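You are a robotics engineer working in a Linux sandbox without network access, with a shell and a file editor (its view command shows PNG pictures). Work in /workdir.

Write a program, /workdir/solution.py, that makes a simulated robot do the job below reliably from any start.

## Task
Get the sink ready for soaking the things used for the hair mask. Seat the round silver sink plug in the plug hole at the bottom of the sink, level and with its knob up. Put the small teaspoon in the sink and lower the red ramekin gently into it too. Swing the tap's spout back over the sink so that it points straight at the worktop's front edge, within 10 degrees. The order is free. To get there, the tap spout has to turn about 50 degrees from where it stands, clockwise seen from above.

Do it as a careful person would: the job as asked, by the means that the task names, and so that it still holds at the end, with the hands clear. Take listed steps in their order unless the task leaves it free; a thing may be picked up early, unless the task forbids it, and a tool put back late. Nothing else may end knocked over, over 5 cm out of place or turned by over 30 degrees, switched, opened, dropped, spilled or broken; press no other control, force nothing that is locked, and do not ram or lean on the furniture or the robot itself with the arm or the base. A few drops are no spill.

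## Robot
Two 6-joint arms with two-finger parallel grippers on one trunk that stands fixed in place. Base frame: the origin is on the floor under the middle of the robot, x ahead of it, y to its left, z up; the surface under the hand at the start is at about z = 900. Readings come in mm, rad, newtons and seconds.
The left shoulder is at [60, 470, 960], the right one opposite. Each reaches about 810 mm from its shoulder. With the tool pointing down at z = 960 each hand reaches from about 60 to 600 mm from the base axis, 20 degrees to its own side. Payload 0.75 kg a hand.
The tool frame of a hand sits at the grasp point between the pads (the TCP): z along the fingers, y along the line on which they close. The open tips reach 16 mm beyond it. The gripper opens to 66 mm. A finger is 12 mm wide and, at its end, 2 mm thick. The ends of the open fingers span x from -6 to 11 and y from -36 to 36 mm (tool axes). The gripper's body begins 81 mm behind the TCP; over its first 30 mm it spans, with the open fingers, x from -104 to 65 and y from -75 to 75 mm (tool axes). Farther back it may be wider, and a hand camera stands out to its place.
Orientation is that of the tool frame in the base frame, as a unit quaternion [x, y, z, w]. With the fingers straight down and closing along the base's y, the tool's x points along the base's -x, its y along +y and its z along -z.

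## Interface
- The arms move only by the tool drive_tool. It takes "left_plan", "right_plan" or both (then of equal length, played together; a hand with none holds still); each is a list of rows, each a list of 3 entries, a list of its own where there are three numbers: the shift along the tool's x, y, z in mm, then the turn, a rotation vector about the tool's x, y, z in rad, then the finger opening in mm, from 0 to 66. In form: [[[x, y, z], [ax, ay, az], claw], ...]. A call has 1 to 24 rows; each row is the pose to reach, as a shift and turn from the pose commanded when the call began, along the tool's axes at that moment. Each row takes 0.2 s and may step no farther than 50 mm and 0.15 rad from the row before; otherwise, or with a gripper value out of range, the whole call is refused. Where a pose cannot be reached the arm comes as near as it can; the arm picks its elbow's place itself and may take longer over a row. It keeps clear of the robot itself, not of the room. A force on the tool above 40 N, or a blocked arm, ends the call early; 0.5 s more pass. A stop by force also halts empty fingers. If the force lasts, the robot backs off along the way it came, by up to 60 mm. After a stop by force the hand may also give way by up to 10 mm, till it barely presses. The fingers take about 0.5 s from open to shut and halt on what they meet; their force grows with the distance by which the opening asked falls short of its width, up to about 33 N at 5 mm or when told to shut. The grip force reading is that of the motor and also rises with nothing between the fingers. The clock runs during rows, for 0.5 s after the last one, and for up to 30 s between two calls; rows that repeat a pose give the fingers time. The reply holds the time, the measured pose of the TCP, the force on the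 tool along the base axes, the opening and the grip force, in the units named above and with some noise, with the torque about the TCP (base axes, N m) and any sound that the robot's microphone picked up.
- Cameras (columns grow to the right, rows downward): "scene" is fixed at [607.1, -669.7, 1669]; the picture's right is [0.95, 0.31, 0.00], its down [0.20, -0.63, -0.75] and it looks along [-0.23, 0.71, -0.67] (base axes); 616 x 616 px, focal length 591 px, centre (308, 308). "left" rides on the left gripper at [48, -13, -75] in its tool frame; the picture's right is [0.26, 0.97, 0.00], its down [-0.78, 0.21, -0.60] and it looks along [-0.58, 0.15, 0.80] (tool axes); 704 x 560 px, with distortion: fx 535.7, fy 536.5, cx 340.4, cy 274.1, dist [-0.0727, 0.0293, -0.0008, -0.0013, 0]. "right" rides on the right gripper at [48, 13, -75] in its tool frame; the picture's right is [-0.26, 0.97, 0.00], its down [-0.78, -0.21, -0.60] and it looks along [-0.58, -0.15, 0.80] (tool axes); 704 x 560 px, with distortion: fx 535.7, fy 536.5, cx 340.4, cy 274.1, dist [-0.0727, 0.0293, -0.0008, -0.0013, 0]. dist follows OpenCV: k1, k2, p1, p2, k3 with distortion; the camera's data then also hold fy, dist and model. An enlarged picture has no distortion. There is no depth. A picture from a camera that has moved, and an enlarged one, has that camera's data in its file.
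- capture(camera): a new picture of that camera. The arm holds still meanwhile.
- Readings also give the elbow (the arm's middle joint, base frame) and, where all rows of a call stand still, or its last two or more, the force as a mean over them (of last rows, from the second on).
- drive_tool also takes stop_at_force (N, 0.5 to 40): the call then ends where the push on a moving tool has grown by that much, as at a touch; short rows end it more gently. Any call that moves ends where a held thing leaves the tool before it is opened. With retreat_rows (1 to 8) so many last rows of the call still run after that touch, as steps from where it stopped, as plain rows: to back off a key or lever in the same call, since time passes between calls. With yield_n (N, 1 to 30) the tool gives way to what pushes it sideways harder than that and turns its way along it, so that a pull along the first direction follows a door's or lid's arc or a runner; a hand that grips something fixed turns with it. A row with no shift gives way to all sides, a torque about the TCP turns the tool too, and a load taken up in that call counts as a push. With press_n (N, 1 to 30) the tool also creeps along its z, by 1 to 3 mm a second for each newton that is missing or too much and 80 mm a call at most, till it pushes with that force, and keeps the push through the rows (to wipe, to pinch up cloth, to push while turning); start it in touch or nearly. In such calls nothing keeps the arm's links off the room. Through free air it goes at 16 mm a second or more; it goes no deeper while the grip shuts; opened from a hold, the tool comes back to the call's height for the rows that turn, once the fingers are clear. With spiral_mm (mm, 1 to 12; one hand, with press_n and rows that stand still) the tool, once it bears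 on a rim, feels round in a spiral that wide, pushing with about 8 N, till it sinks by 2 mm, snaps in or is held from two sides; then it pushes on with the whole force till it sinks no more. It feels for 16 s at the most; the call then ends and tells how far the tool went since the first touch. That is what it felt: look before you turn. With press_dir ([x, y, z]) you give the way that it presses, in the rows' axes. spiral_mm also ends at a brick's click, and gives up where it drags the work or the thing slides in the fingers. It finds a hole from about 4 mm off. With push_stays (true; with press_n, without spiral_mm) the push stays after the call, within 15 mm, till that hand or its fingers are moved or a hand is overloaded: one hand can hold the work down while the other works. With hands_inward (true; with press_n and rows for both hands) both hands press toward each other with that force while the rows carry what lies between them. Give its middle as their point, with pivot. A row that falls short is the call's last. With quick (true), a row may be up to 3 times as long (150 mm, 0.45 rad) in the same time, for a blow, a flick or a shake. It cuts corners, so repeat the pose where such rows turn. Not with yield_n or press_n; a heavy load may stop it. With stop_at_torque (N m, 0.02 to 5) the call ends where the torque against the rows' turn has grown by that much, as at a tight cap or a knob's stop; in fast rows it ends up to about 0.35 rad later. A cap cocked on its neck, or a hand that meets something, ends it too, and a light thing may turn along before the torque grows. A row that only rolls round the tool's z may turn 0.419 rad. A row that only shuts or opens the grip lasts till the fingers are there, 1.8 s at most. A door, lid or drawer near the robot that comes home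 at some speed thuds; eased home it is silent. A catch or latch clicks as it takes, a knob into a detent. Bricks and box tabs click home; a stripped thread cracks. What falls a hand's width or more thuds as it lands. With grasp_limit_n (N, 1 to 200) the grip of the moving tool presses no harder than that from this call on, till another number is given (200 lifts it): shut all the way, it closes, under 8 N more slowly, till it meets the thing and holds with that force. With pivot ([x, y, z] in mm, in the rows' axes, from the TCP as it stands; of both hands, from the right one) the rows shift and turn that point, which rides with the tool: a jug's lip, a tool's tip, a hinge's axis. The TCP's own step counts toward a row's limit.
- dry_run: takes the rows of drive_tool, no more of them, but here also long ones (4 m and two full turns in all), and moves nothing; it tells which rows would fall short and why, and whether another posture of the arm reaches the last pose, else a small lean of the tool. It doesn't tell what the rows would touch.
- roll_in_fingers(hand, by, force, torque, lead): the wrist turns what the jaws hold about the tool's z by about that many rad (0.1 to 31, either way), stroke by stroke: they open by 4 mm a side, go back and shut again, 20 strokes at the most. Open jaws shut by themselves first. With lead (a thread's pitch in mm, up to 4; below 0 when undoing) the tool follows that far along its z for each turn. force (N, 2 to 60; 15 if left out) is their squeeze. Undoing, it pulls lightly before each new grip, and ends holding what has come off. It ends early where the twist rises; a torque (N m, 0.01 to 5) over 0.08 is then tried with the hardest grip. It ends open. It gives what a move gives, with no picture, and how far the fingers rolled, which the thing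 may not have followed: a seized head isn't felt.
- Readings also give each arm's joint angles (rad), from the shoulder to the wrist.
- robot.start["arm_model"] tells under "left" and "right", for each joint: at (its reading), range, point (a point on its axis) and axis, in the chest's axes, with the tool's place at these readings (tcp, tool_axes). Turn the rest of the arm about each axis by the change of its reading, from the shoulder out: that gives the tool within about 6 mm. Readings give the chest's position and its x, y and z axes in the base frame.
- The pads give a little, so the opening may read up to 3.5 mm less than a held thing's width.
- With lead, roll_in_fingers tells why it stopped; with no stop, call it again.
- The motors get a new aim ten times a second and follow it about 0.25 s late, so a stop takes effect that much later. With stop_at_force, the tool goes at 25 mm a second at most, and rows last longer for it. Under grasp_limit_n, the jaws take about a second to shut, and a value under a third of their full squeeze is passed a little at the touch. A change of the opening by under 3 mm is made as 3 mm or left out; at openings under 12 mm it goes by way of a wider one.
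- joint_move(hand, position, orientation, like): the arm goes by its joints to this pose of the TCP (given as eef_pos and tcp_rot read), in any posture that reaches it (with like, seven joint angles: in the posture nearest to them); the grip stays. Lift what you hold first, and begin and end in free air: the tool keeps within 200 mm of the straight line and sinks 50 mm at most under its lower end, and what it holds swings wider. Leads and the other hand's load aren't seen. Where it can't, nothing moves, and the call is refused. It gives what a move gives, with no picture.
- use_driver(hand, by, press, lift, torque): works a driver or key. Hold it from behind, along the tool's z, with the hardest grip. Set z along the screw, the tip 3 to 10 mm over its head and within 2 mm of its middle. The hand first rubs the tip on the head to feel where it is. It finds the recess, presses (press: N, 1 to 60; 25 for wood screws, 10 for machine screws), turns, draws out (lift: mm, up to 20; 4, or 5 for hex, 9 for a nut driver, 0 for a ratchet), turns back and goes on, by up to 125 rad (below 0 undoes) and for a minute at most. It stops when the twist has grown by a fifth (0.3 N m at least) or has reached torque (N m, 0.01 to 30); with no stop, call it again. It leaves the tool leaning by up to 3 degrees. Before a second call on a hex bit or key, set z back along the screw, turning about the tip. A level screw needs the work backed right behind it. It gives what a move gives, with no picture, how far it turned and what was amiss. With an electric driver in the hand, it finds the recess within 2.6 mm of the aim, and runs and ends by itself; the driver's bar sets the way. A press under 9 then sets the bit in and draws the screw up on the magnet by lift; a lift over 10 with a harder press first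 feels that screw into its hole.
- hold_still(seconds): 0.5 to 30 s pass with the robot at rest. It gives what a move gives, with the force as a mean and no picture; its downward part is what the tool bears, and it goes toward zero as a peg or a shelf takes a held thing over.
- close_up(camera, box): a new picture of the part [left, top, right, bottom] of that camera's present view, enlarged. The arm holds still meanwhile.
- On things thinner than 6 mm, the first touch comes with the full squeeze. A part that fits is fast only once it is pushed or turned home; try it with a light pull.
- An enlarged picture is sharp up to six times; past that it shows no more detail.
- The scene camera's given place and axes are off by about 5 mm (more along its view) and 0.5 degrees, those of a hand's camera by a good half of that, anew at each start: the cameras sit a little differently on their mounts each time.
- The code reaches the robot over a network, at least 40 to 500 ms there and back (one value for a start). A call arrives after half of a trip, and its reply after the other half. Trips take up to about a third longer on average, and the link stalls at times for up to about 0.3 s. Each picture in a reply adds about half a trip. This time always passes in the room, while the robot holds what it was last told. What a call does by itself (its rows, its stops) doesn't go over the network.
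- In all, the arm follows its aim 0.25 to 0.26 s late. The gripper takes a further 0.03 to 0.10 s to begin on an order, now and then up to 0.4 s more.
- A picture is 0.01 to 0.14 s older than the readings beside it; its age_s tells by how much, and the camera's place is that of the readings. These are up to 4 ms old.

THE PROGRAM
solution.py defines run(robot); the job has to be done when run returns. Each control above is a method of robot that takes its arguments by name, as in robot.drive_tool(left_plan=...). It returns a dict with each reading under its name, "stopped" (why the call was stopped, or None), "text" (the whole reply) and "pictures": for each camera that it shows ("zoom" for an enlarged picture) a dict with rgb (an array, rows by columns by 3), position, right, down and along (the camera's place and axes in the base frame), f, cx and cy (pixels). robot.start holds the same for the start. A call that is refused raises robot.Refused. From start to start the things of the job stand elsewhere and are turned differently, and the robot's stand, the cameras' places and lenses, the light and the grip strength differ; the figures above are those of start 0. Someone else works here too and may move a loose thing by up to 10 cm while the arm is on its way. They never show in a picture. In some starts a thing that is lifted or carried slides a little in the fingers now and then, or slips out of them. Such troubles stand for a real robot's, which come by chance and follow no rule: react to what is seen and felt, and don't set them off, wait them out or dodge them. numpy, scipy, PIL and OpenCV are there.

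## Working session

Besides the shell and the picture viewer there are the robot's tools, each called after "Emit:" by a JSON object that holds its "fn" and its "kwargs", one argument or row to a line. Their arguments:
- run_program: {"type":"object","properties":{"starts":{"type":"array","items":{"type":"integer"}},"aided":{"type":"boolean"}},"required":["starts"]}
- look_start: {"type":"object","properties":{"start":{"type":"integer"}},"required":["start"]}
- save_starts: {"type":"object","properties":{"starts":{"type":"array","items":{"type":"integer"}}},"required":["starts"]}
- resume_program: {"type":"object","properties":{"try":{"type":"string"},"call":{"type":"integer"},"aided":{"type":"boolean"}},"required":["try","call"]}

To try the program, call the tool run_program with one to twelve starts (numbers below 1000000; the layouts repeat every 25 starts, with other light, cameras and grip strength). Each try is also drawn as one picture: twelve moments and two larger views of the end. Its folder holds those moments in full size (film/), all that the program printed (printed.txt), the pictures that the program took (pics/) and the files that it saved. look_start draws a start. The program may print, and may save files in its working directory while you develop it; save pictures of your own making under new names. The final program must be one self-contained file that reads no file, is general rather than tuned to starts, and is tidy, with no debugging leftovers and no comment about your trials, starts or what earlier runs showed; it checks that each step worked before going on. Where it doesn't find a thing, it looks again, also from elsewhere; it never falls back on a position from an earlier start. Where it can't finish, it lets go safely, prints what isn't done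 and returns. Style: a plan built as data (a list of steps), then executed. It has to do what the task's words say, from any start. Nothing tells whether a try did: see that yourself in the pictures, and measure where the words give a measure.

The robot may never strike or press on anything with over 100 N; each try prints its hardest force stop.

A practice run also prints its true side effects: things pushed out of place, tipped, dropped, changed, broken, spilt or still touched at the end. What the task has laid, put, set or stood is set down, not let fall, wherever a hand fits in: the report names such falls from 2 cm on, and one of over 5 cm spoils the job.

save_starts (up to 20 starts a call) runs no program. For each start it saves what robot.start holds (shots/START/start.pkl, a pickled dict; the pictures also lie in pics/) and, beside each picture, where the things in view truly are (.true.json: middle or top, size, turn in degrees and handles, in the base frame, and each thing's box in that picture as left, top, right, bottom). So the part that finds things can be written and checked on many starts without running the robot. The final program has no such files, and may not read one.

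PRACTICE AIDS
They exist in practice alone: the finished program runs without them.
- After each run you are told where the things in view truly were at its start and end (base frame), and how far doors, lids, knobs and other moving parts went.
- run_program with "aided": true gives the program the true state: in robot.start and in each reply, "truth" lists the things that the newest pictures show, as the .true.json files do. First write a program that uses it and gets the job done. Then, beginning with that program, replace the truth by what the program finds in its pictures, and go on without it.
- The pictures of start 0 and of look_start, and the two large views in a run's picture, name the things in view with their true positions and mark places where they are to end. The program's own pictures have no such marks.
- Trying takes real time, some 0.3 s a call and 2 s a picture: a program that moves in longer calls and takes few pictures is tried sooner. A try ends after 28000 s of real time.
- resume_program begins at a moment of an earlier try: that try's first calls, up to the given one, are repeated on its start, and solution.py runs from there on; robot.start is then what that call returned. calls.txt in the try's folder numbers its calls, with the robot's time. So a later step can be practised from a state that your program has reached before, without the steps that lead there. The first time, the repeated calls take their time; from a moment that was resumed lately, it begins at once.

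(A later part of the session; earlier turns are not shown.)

```bash
cd /workdir && cat dev/main.py
```

```text
"""Get the sink ready for soaking: plug in its hole, teaspoon and red ramekin in the
sink, spout pointing at the worktop's front edge.

Things are found by laying their outlines over the edges in a picture. The hand
cameras measure them relative to the fingers, and touch tells when they are set down.
Lengths are in mm and angles in rad. A pose is [x, y, z, tilt x, tilt y, yaw].
"""
import itertools
from dataclasses import dataclass

import cv2
import numpy as np
from scipy.spatial.transform import Rotation

rad = np.radians
UP = np.array([0.0, 0.0, 1.0])

WORKTOP_Z = 900.0
TRAVEL_Z = WORKTOP_Z + 90       # the empty hand passes over everything on the worktop
OPEN = 66.0
HAND_LENGTH = 200.0             # from the wrist to the TCP
WRIST_REACH = 590.0             # from the shoulder, with the elbow still a little bent

# The sink, measured from its plug hole: x towards the tap, y to the left.
SINK_DEPTH = 170.0
FLANGE = (-255, 250, -265, 265)
BOWL = (-213, 153, -225, 225)
FLOOR = (-205, 145, -217, 217)
FRONT_EDGE = -350.0
TAP_PIVOT = np.array([205.0, 0.0, 0.0])
SPOUT_RADIUS = 190.0
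SPOUT_GRIP_Z = 410.0
SPOUT_TURN = rad(50)            # as the task gives it

PLUG_SEATED = 4.0               # a plug farther than this from the hole's middle is set again
PLUG_ACCEPTED = 8.0
SPOUT_STRAIGHT = rad(5)

# The gripper in its tool frame: the edges of the fingertips (x, z) and the hull of its body.
NEAR_FINGER = [(19.7, -14.4), (8.8, 16.5), (0.1, 16.5), (-1.7, 0.5)]
FAR_FINGER = [(-4.7, 2.4), (-1.0, 17.0), (8.4, 16.5), (14.6, -4.0)]
FINGER_PARTS = [
    [(-2, 0, 18), (10, 0, 18), (10, 4, 18), (-2, 4, 18),
     (33, 0, -45), (-14, 0, -45), (-14, 26, -45), (30, 20, -45)],
    [(33, 1, -45), (29, 1, -40), (29, 30, -40), (10, 30, -40), (10, 1, -40)],
]
HULL = np.array([(x, s * y, z) for s in (-1, 1) for x, y, z in [
    (4, 37, 16), (-15, 55, -50), (30, 55, -50), (-20, 75, -81), (35, 75, -81), (67, 25, -80),
    (-104, 22, -95), (-120, 22, -130), (-85, 22, -148), (-30, 30, -200), (30, 30, -200)]], float)


class Setback(Exception):
    """A move or a check failed; the step may be tried again."""


class Slipped(Setback):
    """The held thing left the fingers."""


# ---------------------------------------------------------------- geometry

def about_z(angle):
    return Rotation.from_rotvec(angle * UP).as_matrix()


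def pointing(yaw, tilt=0.0):
    """The tool's axes: fingers down, then raised by tilt towards the heading yaw."""
    return about_z(yaw) @ Rotation.from_rotvec([0, -tilt, 0]).as_matrix() @ np.diag([-1.0, 1.0, -1.0])


def wrap(angle):
    return (angle + np.pi) % (2 * np.pi) - np.pi


def bearing(vector):
    return np.arctan2(vector[1], vector[0])


def apart(a, b):
    """The distance seen from above."""
    return float(np.hypot(a[0] - b[0], a[1] - b[1]))


def level_pose(point, yaw=0.0):
    return np.r_[point, 0.0, 0.0, yaw]


def at_height(point, z):
    return np.array([point[0], point[1], z])


def outline(points, count, closed=False, girth=0.0):
    """Rows of point, tangent and sideways offset, spaced evenly along a polyline."""
    points = np.array(points, float)
    if closed:
        points = np.vstack([points, points[:1]])
    along = np.r_[0, np.cumsum(np.linalg.norm(np.diff(points, axis=0), axis=1))]

    def at(s):
        return np.stack([np.interp(s, along, column) for column in points.T], 1)

    s = (np.arange(count) + 0.5) / count * along[-1]
    tangent = at(s + 1) - at(s - 1)
    tangent /= np.linalg.norm(tangent, axis=1, keepdims=True)
    return np.c_[at(s), tangent, np.full(count, girth)]


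def ring(radius, z, count):
    a = np.linspace(0, 2 * np.pi, 120, endpoint=False)
    return outline(np.c_[radius * np.cos(a), radius * np.sin(a), np.full(len(a), z)], count, True)


def frame(box, z, count):
    x0, x1, y0, y1 = box
    return outline([(x0, y0, z), (x1, y0, z), (x1, y1, z), (x0, y1, z)], count, True)


SINK_OUTLINE = np.vstack([frame(FLANGE, SINK_DEPTH + 2, 100), frame(BOWL, SINK_DEPTH + 2, 80)])
DRAIN_RIM = ring(45.5, 0, 70)
DRAIN_OUTLINE = np.vstack([DRAIN_RIM, ring(31, 0, 50), ring(20.5, 1.5, 40)])
SPOON_SIDE = np.array([(-70, 1.5, 2.5), (-67, 4.2, 2.5), (-42, 4.3, 3.5), (-12, 3, 7.5), (10, 2, 11),
                       (23, 2.3, 10), (27, 5, 10), (33, 11.5, 9.5), (45, 14.7, 9), (59, 11.5, 9),
                       (66.5, 6.8, 10.5), (70, 2.3, 11)])
SPOON_OUTLINE = outline(np.vstack([SPOON_SIDE, SPOON_SIDE[::-1] * [1, -1, 1]]), 110, True)
SPOUT_AXIS = np.array([(0, 0, 280)]
                      + [(95 - 95 * np.cos(a), 0, 435 + 95 * np.sin(a)) for a in np.linspace(0, np.pi, 25)]
                      + [(SPOUT_RADIUS, 0, 385)])
SPOUT_OUTLINE = np.vstack([outline(SPOUT_AXIS, 70, girth=girth) for girth in (-11.5, 11.5)]
                          + [outline([(SPOUT_RADIUS, -9, 385), (SPOUT_RADIUS, 9, 385)], 6)])


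@dataclass(frozen=True, eq=False)
class Thing:
    name: str
    outline: np.ndarray     # what is matched in a picture, from the middle of its foot
    contour: np.ndarray     # its most marked, nearly flat part, for the wide search
    footprint: tuple        # circles (x, radius) that cover it
    height: float
    grip_point: tuple       # where the thing's foot lies from the fingertips, for a level left hand
    grip_width: tuple       # the openings that tell a good hold
    grip_gap: float         # the opening just before the grip
    hover: float            # how far before the grip the hand takes its close look
    spot: tuple = (0, 0)    # its place in the sink, if that is free
    is_round: bool = True
    is_red: bool = False


PLUG = Thing("plug", np.vstack([ring(34, 3.5, 70), ring(27.5, 6, 30), ring(9.5, 23.5, 30)]),
             ring(34, 3.5, 60), ((0, 34),), 27, (0, 0, -12), (15, 24), OPEN, 32)
SPOON = Thing("teaspoon", SPOON_OUTLINE, SPOON_OUTLINE[::2], ((-60, 12), (-25, 12), (15, 12), (50, 22)),
              14, (2, 0, 0), (2.5, 12), 24, 32, spot=(-75, 125), is_round=False)
RAMEKIN = Thing("red ramekin", ring(42.5, 45, 80), ring(42.5, 45, 60), ((0, 45),), 46, (0, -42, -21),
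                (2.5, 12), 44, 42, spot=(-90, -115), is_red=True)


# ---------------------------------------------------------------- pictures

def sample(image, uv):
    uv = uv.astype(np.float32)
    return cv2.remap(image, uv[..., 0], uv[..., 1], cv2.INTER_LINEAR)


def edge_map(rgb):
    """Thin edges as vectors at twice their normal's angle, so that their polarity drops out."""
    image = cv2.GaussianBlur(np.log(rgb.astype(np.float32) + 25), (0, 0), 1.0)
    gx, gy = cv2.Sobel(image, -1, 1, 0) / 8, cv2.Sobel(image, -1, 0, 1) / 8
    a, b = (gx * gx - gy * gy).sum(2), 2 * (gx * gy).sum(2)
    energy, angle = np.hypot(a, b), 0.5 * np.arctan2(b, a)
    grid = np.dstack(np.meshgrid(np.arange(rgb.shape[1]), np.arange(rgb.shape[0])))
    step = np.dstack([np.cos(angle), np.sin(angle)])
    crest = (energy >= sample(energy, grid + step)) & (energy >= sample(energy, grid - step))
    weight = crest / (energy + 8 * np.median(energy) + 1e-4)
    return np.dstack([a * weight, b * weight]).astype(np.float32)


def edge_field(edges, clear, blur):
    """Edges widened by blur, with the mask of what can be seen as a third layer."""
    field = cv2.GaussianBlur(edges * clear[..., None], (0, 0), blur) * (2.5 * blur)
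    field *= (clear / np.maximum(np.hypot(field[..., 0], field[..., 1]), 1))[..., None]
    return np.dstack([field, clear]).astype(np.float32)


class View:
    """A picture with its camera."""

    def __init__(self, picture):
        self.rgb = np.ascontiguousarray(picture["rgb"])
        self.eye = np.array(picture["position"], float)
        axes = np.array([picture["right"], picture["down"], picture["along"]], float).T
        self.axes = Rotation.from_matrix(axes).as_matrix()
        self.focal = np.array([picture["f"], picture.get("fy") or picture["f"]], float)
        self.centre = np.array([picture["cx"], picture["cy"]], float) - 0.5
        self.dist = np.zeros(5) if picture.get("dist") is None else np.array(picture["dist"], float)
        self.clear = np.ones(self.rgb.shape[:2], np.float32)
        self.edges, self.fields = None, {}

    def project(self, points):
        q = (points - self.eye) @ self.axes
        x, y = (np.clip(q[..., k] / np.maximum(q[..., 2], 1.0), -2, 2) for k in (0, 1))
        k1, k2, p1, p2, k3 = self.dist
        r2 = x * x + y * y
        gain = 1 + r2 * (k1 + r2 * (k2 + r2 * k3))
        u = x * gain + 2 * p1 * x * y + p2 * (r2 + 2 * x * x)
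        v = y * gain + 2 * p2 * x * y + p1 * (r2 + 2 * y * y)
        return np.stack([u, v], -1) * self.focal + self.centre

    def hide(self, points):
        """Leave out the part of the picture that these points span."""
        cv2.fillConvexPoly(self.clear, cv2.convexHull(self.project(points).astype(np.int32)), 0)
        self.fields = {}

    def trace(self, shape, poses):
        """The pixels and normals of an outline, for each pose."""
        turn = Rotation.from_rotvec(poses[:, 3:] * [1, 1, 0]) * Rotation.from_rotvec(poses[:, 3:] * UP)
        turn = turn.as_matrix().transpose(0, 2, 1)
        points = shape[:, :3] @ turn + poses[:, None, :3]
        uv = self.project(points)
        normal = (self.project(points + shape[:, 3:6] @ turn) - uv)[..., ::-1] * [1, -1]
        normal /= np.linalg.norm(normal, axis=2, keepdims=True) + 1e-9
        depth = np.maximum((points - self.eye) @ self.axes[:, 2], 1)
        return uv + normal * (shape[:, 6] * self.focal[0] / depth)[..., None], normal

    def match(self, shape, poses, blur, least=0.45):
        """How well the edges bear out each pose, up to 1; least is the share that should show."""
        if self.edges is None:
            self.edges = edge_map(self.rgb)
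        if blur not in self.fields:
            self.fields[blur] = edge_field(self.edges, self.clear, blur)
        uv, n = self.trace(shape, poses)
        f = sample(self.fields[blur], uv)
        hit = f[..., 0] * (n[..., 0] ** 2 - n[..., 1] ** 2) + f[..., 1] * 2 * n[..., 0] * n[..., 1]
        return hit.mean(1) / np.maximum(f[..., 2].mean(1), least)

    def fit(self, shape, pose, spread, least=0.45):
        """The best pose nearby and its match; spread is (across, along the sight line, tilt, yaw)."""
        rng = np.random.default_rng(0)
        basis = np.eye(6)
        basis[:3, :3] = np.linalg.svd((pose[:3] + shape[:, 2].mean() * UP - self.eye)[None])[2][[1, 2, 0]]
        spread = np.array(spread, float)[[0, 0, 1, 2, 2, 3]] + 1e-6
        mean, cov = np.zeros(6), np.diag(spread ** 2)
        for blur in (5, 5, 3, 3, 3, 2, 2, 2, 1.2, 1.2, 1.2, 1.2):
            tries = mean + rng.standard_normal((300, 6)) @ np.linalg.cholesky(cov).T
            value = self.match(shape, pose + tries @ basis, blur, least)
            best = tries[np.argsort(0.004 * ((tries / spread) ** 2).sum(1) - value)[:30]]
            cov = 0.35 * cov + 0.65 * (best - mean).T @ (best - mean) / len(best)
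            mean = best.mean(0)
        pose = pose + mean @ basis
        return pose, float(self.match(shape, pose[None], 2, least)[0])

    def search(self, shape, middle, half, yaws, scales, count, step=1.25, least=0.6):
        """The likeliest level poses of a flat outline within half (x, y) of middle."""
        height = shape[:, 2].mean()
        rim = int((np.hypot(shape[:, 0], shape[:, 1]).max() * max(scales) + 3) / step) + 1
        xs, ys = (middle[k] + step * np.arange(-int(half[k] / step) - rim, int(half[k] / step) + rim + 1)
                  for k in (0, 1))
        plane = np.dstack(np.meshgrid(xs, ys) + (np.full((len(ys), len(xs)), middle[2] + height),))
        uv = self.project(plane)
        clear = cv2.erode((sample(self.clear, uv) > 0.99).astype(np.float32), np.ones((5, 5)))
        shrink = step * self.focal[0] / np.linalg.norm(middle - self.eye)
        above = sample(cv2.GaussianBlur(self.rgb, (0, 0), max(shrink / 3, 0.3)), uv)
        layers = cv2.split(edge_field(edge_map(above), clear, 1.5))
        rows, columns = len(ys) - 2 * rim, len(xs) - 2 * rim
        best, choice = np.full((rows, columns), -1.0), np.ones((rows, columns, 2))
        for yaw, scale in itertools.product(yaws, scales):
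            turn = about_z(yaw)[:2, :2].T
            cells = np.round(shape[:, :2] @ turn * scale / step).astype(int) + rim
            hit, seen = np.zeros((2, rows, columns), np.float32)
            for (i, j), angle in zip(cells, 2 * bearing((shape[:, 3:5] @ turn).T)):
                a, b, shown = (layer[j:j + rows, i:i + columns] for layer in layers)
                hit -= a * np.float32(np.cos(angle)) + b * np.float32(np.sin(angle))
                seen += shown
            value = hit / np.maximum(seen, least * len(shape))
            choice[value > best] = yaw, scale
            best = np.maximum(best, value)
        poses = []
        for _ in range(count):
            j, i = np.unravel_index(best.argmax(), best.shape)
            yaw, scale = choice[j, i]
            point = self.eye + (plane[j + rim, i + rim] - self.eye) / scale
            poses.append(level_pose(point - height * UP, yaw))
            cv2.circle(best, (int(i), int(j)), 8, -1, -1)
        return poses

    def redness(self, pose):
        """The share of a ramekin's outer wall, as it would stand at pose, that shows red."""
        wall = np.vstack([ring(r, z, 40) for r, z in ((44, 44), (44, 36), (43, 24), (42, 12))])
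        colour = sample(self.rgb, self.trace(wall, pose[None])[0])[0].astype(float)
        return float(np.mean(colour[:, 0] > 2.3 * colour[:, 1] + 5))

    def find(self, thing, middle, half, yaws=None):
        """The best pose of a thing within half (x, y) of middle, and its match."""
        if thing.is_round:
            guesses = self.search(thing.contour, middle, half, (0,), (0.92, 0.96, 1, 1.04, 1.08), 3)
            spread = (1.5, 4, 0.03, 0)
        else:
            yaws = rad(np.arange(0, 360, 4)) if yaws is None else yaws
            guesses = self.search(thing.contour, middle, half, yaws, (1,), 3, least=0.5)
            spread = (2, 2, 0.03, 0.03)
        fits = [self.fit(thing.outline, guess, spread) for guess in guesses]
        return max(((pose, 0.0 if thing.is_red and self.redness(pose) < 0.1 else value)
                    for pose, value in fits), key=lambda found: found[1])


# ---------------------------------------------------------------- one arm

class Hand:
    """An arm with its gripper and camera. `at` and `axes` are read; `aim` is commanded."""

    def __init__(self, robot, side):
        self.robot, self.side = robot, side
        self.sign = 1 if side == "left" else -1
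        self.shoulder = np.add(robot.start["chest position"], robot.start["arm_model"][side]["point"][1])
        self.read(robot.start)
        self.home = self.aim = (self.at, self.axes)
        self.gap = OPEN
        self.holding = False
        self.brightest, self.camera_shift, self.looks = 0, np.zeros(3), 0

    def read(self, reply):
        self.at = np.array(reply[f"{self.side}_eef_pos"], float)
< truncated lines 322-681 >
...efore, pose = pose, self.remeasure(hand, thing, half)
            if not thing.is_round:
                yaw += wrap(pose[5] - before[5])
            place, axes = self.grip_place(hand, thing, pose, yaw, tilt)
            hover = place - thing.hover * axes[:, 2]
            if np.linalg.norm(np.cross(hover - hand.at, axes[:, 2])) < 2.5 and abs(wrap(pose[5] - before[5])) < 0.05:
                break
            hand.move(hand.aim[0] + hover - hand.at, axes, step=15)
            hand.settle(hover, height=5)
        if thing.grip_gap != hand.gap:
            hand.set_gap(thing.grip_gap)
        if thing is SPOON:
            hand.nudge(place + 12 * UP - hand.at)
            hand.settle(place + 12 * UP, height=5)
            hand.feel_down(place[2])
        else:
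            hand.nudge(place - 8 * axes[:, 2] - hand.at)
            place, axes = self.grip_place(hand, thing, self.remeasure(hand, thing, 10), yaw, tilt)
            hand.settle(place, height=2)
        hand.grip(thing.grip_width)
        pose = self.seen[thing]
        print("gripped", hand.opening, (hand.at - place).round(1))
        return Hold(thing, yaw, tilt, pose[5] - yaw)

    def carry_height(self, thing, start, end):
        """How high the thing's foot is carried to pass over what lies along the way."""
        way = np.linspace(start, end, 20)
        span = max(abs(x) + radius for x, radius in thing.footprint)
        near = [other.height for other, pose in self.seen.items() if other is not thing
                and not self.sink.holds(pose) and min(apart(p, pose) for p in way) < span + 70]
        return WORKTOP_Z + max([16] + near) + 16

    def carry(self, hand, hold, target, yaw):
        """Lift the held thing, take it across and lower it till it hangs just over the target."""
        thing, pose = hold.thing, self.seen[hold.thing]
        goal = level_pose(target, yaw + hold.twist)
        place, axes = self.grip_place(hand, thing, goal, yaw, hold.tilt)
        over_foot = place[2] - target[2]
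        if self.sink.holds(pose):
            hand.rise(place[2] + 30)
            hand.move(at_height(place, hand.aim[0][2]), axes, step=20)
        else:
            hand.rise(self.carry_height(thing, pose[:3], target) + over_foot)
            self.check_hold(hand, thing)
            hand.move(hand.within_reach(at_height(place, hand.aim[0][2]), axes), axes, step=26)
            self.seen[thing] = goal
            hand.move(place + 30 * UP, step=22)
        self.check_hold(hand, thing)
        self.seen[thing] = goal
        return place

    @staticmethod
    def check_hold(hand, thing):
        """The teaspoon may turn on edge, and then is too thin for the opening to tell."""
        if thing is not SPOON and hand.opening < thing.grip_width[0] / 2:
            hand.holding = False
            raise Slipped("it slipped out of the fingers")

    @staticmethod
    def set_down(hand, thing, place):
        """Lower the held thing till it stands, let go and draw the fingers out."""
        hand.settle(at_height(place, hand.at[2]), height=6)
        hand.nudge((place[2] + 14 - hand.at[2]) * UP, step=6)
        hand.settle(at_height(place, hand.at[2]), across=2, height=6)
        hand.feel_down(place[2])
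        print("set down", (hand.at - place).round(1), hand.opening)
        hand.set_gap(max(hand.opening, 5) + 22)
        hand.nudge(-15 * hand.axes[:, 2], step=6)
        hand.nudge(-(thing.hover + 8) * hand.axes[:, 2])
        hand.set_gap(OPEN)

    def free_spot(self, hold):
        """A place on the sink's floor, and a heading, with room for the thing and the gripper."""
        thing, hand = hold.thing, self.left
        taken = [(self.sink.hole, 46)] + [
            (pose[:3] + x * about_z(pose[5])[:, 0], radius) for other, pose in self.seen.items()
            if other is not thing and self.sink.holds(pose) for x, radius in other.footprint]
        options = []
        for x, y, yaw in itertools.product(range(-135, 61, 15), range(-160, 161, 15), rad([-40, -25, -10, 5, 20])):
            goal = level_pose(self.sink.point(x, y), yaw + hold.twist)
            place, axes = self.grip_place(hand, thing, goal, yaw, hold.tilt)
            if hand.reaches(place + 70 * UP, axes):
                room = self.sink.clearance(place, axes)
                for along, radius in thing.footprint:
                    middle = goal[:3] + along * about_z(goal[5])[:, 0]
                    room = min([room, self.sink.inside(middle, FLOOR) - radius]
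                               + [apart(middle, other) - radius - size for other, size in taken])
                options.append((apart((x, y), thing.spot) + 20 * abs(yaw) - 10 * min(room, 35), room, goal[:3], yaw))
        _, room, target, yaw = min(options, key=lambda option: option[0])
        print("spot", self.sink.local(target).round(), np.degrees(yaw), round(room))
        if room < 5:
            raise Setback(f"there is no room for the {thing.name} in the sink")
        return target, yaw

    def hand_across(self, thing):
        """The right hand sets the thing down beside the sink, where the left can take it."""
        hold = self.pick(self.right, thing)
        target = at_height(self.sink.point(FRONT_EDGE + 65, FLANGE[2] - 58), WORKTOP_Z)
        yaw = self.right.heading(target) - rad(30)
        while not self.right.reaches(*self.grip_place(
                self.right, thing, level_pose(target + 55 * UP, yaw + hold.twist), yaw, hold.tilt)):
            target = target - 10 * about_z(self.sink.yaw)[:, 1]
        self.set_down(self.right, thing, self.carry(self.right, hold, target, yaw))

    def fetch(self, thing):
        """Find the thing and get it into the left hand's reach."""
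        self.locate(thing)
        if self.hand_for(thing, self.seen[thing]) is self.right:
            self.make_room(self.right)
            self.hand_across(thing)
            self.locate(thing)
        self.make_room(self.left)

    # -- the steps

    def plug_offset(self):
        """How far the plug, level and knob up, lies from the hole's middle; None if it is not there."""
        hole = self.sink.hole
        view = self.look_at(self.left, hole, 160)
        rim, rim_value = view.fit(DRAIN_RIM, view.search(DRAIN_RIM, hole, (12, 12), (0,), (0.97, 1, 1.03), 1)[0],
                                  (1.5, 3, 0.03, 0))
        if rim_value > 0.55:
            hole = rim[:3]
        guesses = view.search(PLUG.outline[70:], hole, (20, 20), (0,), (1,), 2)
        guesses += [level_pose(hole + [x, y, 0]) for x in (-3, 3) for y in (-3, 3)]
        pose, value = max((view.fit(PLUG.outline, guess, (2.5, 1.5, 0.03, 0)) for guess in guesses),
                          key=lambda found: found[1])
        print(f"seat rim {rim.round(2)} {rim_value:.2f} plug {(pose - level_pose(hole)).round(2)} {value:.2f}")
        if value < 0.45:
            return None
        self.seen[PLUG] = pose
        return apart(pose, hole)

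    def seat_plug(self):
        self.fetch(PLUG)
        for tolerance in (PLUG_SEATED, PLUG_SEATED, PLUG_ACCEPTED):
            hand = self.left
            hold = self.pick(hand, PLUG)
            place = self.carry(hand, hold, self.sink.hole, hand.heading(self.sink.hole))
            nominal = hand.at + hand.axes @ (self.sink.hole - place) @ np.eye(3) * 0 + self.sink.hole - place
            held, value = hand.look().fit(PLUG.outline, level_pose(nominal), (2.5, 2.5, 0.05, 0), least=0.35)
            print(f"held {(held - level_pose(nominal)).round(2)} {value:.2f}")
            if value > 0.45:
                place = place - (held[:3] - nominal)
            self.set_down(hand, PLUG, place)
            offset = self.plug_offset()
            if offset is None:
                raise Setback("the plug is not in its hole")
            if offset <= tolerance:
                return
        raise Setback(f"the plug lies {offset:.0f} mm off its hole")

    def check_plug(self):
        offset = self.plug_offset()
        if offset is None or offset > PLUG_ACCEPTED:
            self.seat_plug()

    def put_in_sink(self, thing):
        self.fetch(thing)
        if not self.sink.holds(self.seen[thing]):
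            hold = self.pick(self.left, thing)
            self.set_down(self.left, thing, self.carry(self.left, hold, *self.free_spot(hold)))
            if not self.confirm(thing, 40):
                raise Setback(f"the {thing.name} does not show in the sink")

    def measure_spout(self, expected):
        """The spout's angle from straight, seen from in front of the tap."""
        hand, pivot = self.left, self.sink.point(*TAP_PIVOT)
        for distance, aside in ((400, 0), (360, -25), (420, 25)):
            target = self.sink.spout(expected, np.array([110.0, 0.0, SPOUT_GRIP_Z]))
            axes = pointing(self.sink.yaw + rad(-12 + aside / 2), rad(55))
            hand.travel(hand.viewpoint(target, distance - 60, axes), axes)
            view = hand.look()
            sight = about_z(bearing(pivot - view.eye))
            poses = np.array([level_pose(pivot + sight @ [0, y, z], self.sink.yaw + np.pi + rad(a))
                              for y in range(-45, 46, 5) for z in range(-45, 46, 9) for a in range(-70, 71, 2)])
            values = view.match(SPOUT_OUTLINE, poses, 3, least=0.6)
            pose, value = max((view.fit(SPOUT_OUTLINE, poses[k], (3, 4, 0.02, 0.03), least=0.6)
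                               for k in np.argsort(-values)[:12:4]), key=lambda found: found[1])
            end = pose[:3] + Rotation.from_rotvec(pose[3:] * [1, 1, 0]).apply(
                about_z(pose[5]) @ [SPOUT_RADIUS, 0, SPOUT_GRIP_Z])
            angle = wrap(pose[5] - np.pi - self.sink.yaw - bearing(pose[:3] - view.eye) + bearing(pivot - view.eye))
            print(f"spout {np.degrees(angle):.1f} {(pose - level_pose(pivot)).round(2)} {value:.2f}")
            if value > 0.45:
                return angle
        raise Setback("the spout was not found")

    def turn_spout(self, angle):
        """Grip the spout above its nozzle and lead it along its arc till it is straight."""
        hand, grip = self.left, np.array([SPOUT_RADIUS, 0.0, SPOUT_GRIP_Z])
        end = self.sink.spout(angle, grip)
        axes = pointing(hand.heading(end), rad(68))
        pose = level_pose(self.sink.point(*TAP_PIVOT), self.sink.yaw + np.pi + angle)
        hand.move(end - 70 * axes[:, 2] - 15 * UP, axes)
        view = hand.look()
        shifts = [level_pose(axes @ [x, y, 0]) for x in range(-20, 21, 4) for y in range(-24, 25, 1)]
        guess = pose + shifts[view.match(SPOUT_OUTLINE, pose + shifts, 5).argmax()]
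        found, value = view.fit(SPOUT_OUTLINE, guess, (2, 4, 0.01, 0.01))
        shift = found[:3] + Rotation.from_rotvec(found[3:] * [1, 1, 0]).apply(about_z(found[5]) @ grip) - end
        print(f"spout near {shift.round(1)} {value:.2f}")
        if value > 0.45:
            end = end + shift
        place = end + 5 * axes[:, 2]
        hand.move(place - 35 * axes[:, 2], step=15)
        hand.move(place, step=10)
        hand.settle(place, across=3, height=5)
        hand.grip((16, 30))
        slack = hand.at - self.sink.spout(angle, grip)
        print("spout grip", hand.opening, slack.round(1))
        path = []
        for share in np.linspace(0, 1, int(abs(angle) * SPOUT_RADIUS / 7) + 2)[1:]:
            point = self.sink.spout(angle * (1 - share), grip) + (1 - share) * slack * [1, 1, 0] + slack[2] * UP
            axes = pointing(hand.heading(point), rad(68))
            path.append((point + 5 * share * axes[:, 2] * [1, 1, 0], axes))
        try:
            hand.drive(path)
            print("spout end", hand.opening, self.sink.local(hand.at).round(1), hand.force)
        finally:
            hand.move(hand.at, hand.axes)
            hand.set_gap(OPEN)
            hand.nudge(-80 * hand.axes[:, 2], step=20)

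    def swing_spout(self):
        angle = self.measure_spout(SPOUT_TURN)
        for _ in range(3):
            self.turn_spout(angle)
            angle = self.measure_spout(0.0)
            if abs(angle) <= SPOUT_STRAIGHT:
                return
        raise Setback(f"the spout is {np.degrees(angle):.0f} degrees off")

    def let_go(self):
        """After a setback: set down what is held, open the fingers and draw them clear."""
        for hand in (self.left, self.right):
            try:
                if hand.holding:
                    over_sink = self.sink.inside(hand.at, BOWL) > 0
                    support = self.sink.hole[2] if over_sink else WORKTOP_Z
                    hand.nudge(min(0, support + 70 - hand.at[2]) * UP)
                    hand.feel_down(support + 17)
            except Setback as setback:
                print(f"While setting down: {setback}")
            if hand.gap != OPEN:
                hand.set_gap(max(hand.gap, hand.opening + 20) if hand.gap > 40 else min(OPEN, hand.opening + 20))
            if np.linalg.norm(hand.at - hand.home[0]) > 30:
                hand.move(hand.within_reach(hand.aim[0] - 50 * hand.axes[:, 2], hand.aim[1]), step=15)
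                hand.set_gap(OPEN)


@dataclass
class Hold:
    thing: Thing
    yaw: float
    tilt: float
    twist: float


def at_level(pose, view, z):
    """The pose slid along the line of sight to a known height."""
    return level_pose(view.eye + (pose[:3] - view.eye) * (z - view.eye[2]) / (pose[2] - view.eye[2]), pose[5])


@dataclass(frozen=True)
class Step:
    goal: str
    action: callable
    arguments: tuple = ()
    tries: int = 6
    needed: bool = False    # nothing after it can be done without it


PLAN = [
    Step("find the sink and its plug hole", Job.find_sink, tries=2, needed=True),
    Step("clear the scene camera's view", Job.make_room, (None,)),
    Step("look over the worktop", Job.survey, ([PLUG, SPOON, RAMEKIN],)),
    Step("seat the plug in the plug hole", Job.seat_plug),
    Step("put the teaspoon in the sink", Job.put_in_sink, (SPOON,)),
    Step("lower the red ramekin into the sink", Job.put_in_sink, (RAMEKIN,)),
    Step("see that the plug is still seated", Job.check_plug, tries=2),
    Step("swing the spout straight", Job.swing_spout, tries=3),
    Step("take the hands clear", Job.make_room, (None,)),
]


def attempt(job, step):
    for _ in range(step.tries):
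        try:
            step.action(job, *step.arguments)
            return True
        except (Setback, job.robot.Refused) as setback:
            print(f"Setback while trying to {step.goal}: {setback}")
        try:
            job.let_go()
        except (Setback, job.robot.Refused) as setback:
            print(f"Setback while letting go: {setback}")
    return False


def run(robot):
    job, undone = Job(robot), []
    for number, step in enumerate(PLAN):
        if attempt(job, step):
            print(f"Done: {step.goal}")
        elif step.needed:
            undone += PLAN[number:]
            break
        else:
            undone.append(step)
    for step in undone:
        print(f"Not done: {step.goal}")
```

```bash
cd /workdir && cat dev/hook.py && ls runs dev
```

```text
import builtins, pickle, time, traceback
np.set_printoptions(suppress=True, linewidth=200)
_LOG = []
def print(*a, **k):
    with open('out.txt', 'a') as f: builtins.print(f'[{len(_LOG)}]', *a, file=f, **k)
class _Proxy:
    def __init__(s, r): s._r = r; s.start = r.start; s.Refused = r.Refused
    def __getattr__(s, n):
        def f(**k):
            r = getattr(s._r, n)(**k)
            _LOG.append((n, k, {a: b for a, b in r.items() if a != 'text'}))
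            return r
        return f
_run = run
def run(robot):
    t = time.process_time()
    try: _run(_Proxy(robot))
    except Exception: print(traceback.format_exc()); raise
    finally:
        print('cpu', round(time.process_time() - t))
        pickle.dump((robot.start, _LOG), open('log.pkl', 'wb'))
dev:
aided1.py
base.py
base2.py
hook.py
main.py
mont.py
quiet.py
rect.py
show.py
t1.py
vis.py

runs:
003_start0
004_start5
005_start0
006_start13
006_start18
006_start19
006_start3
```

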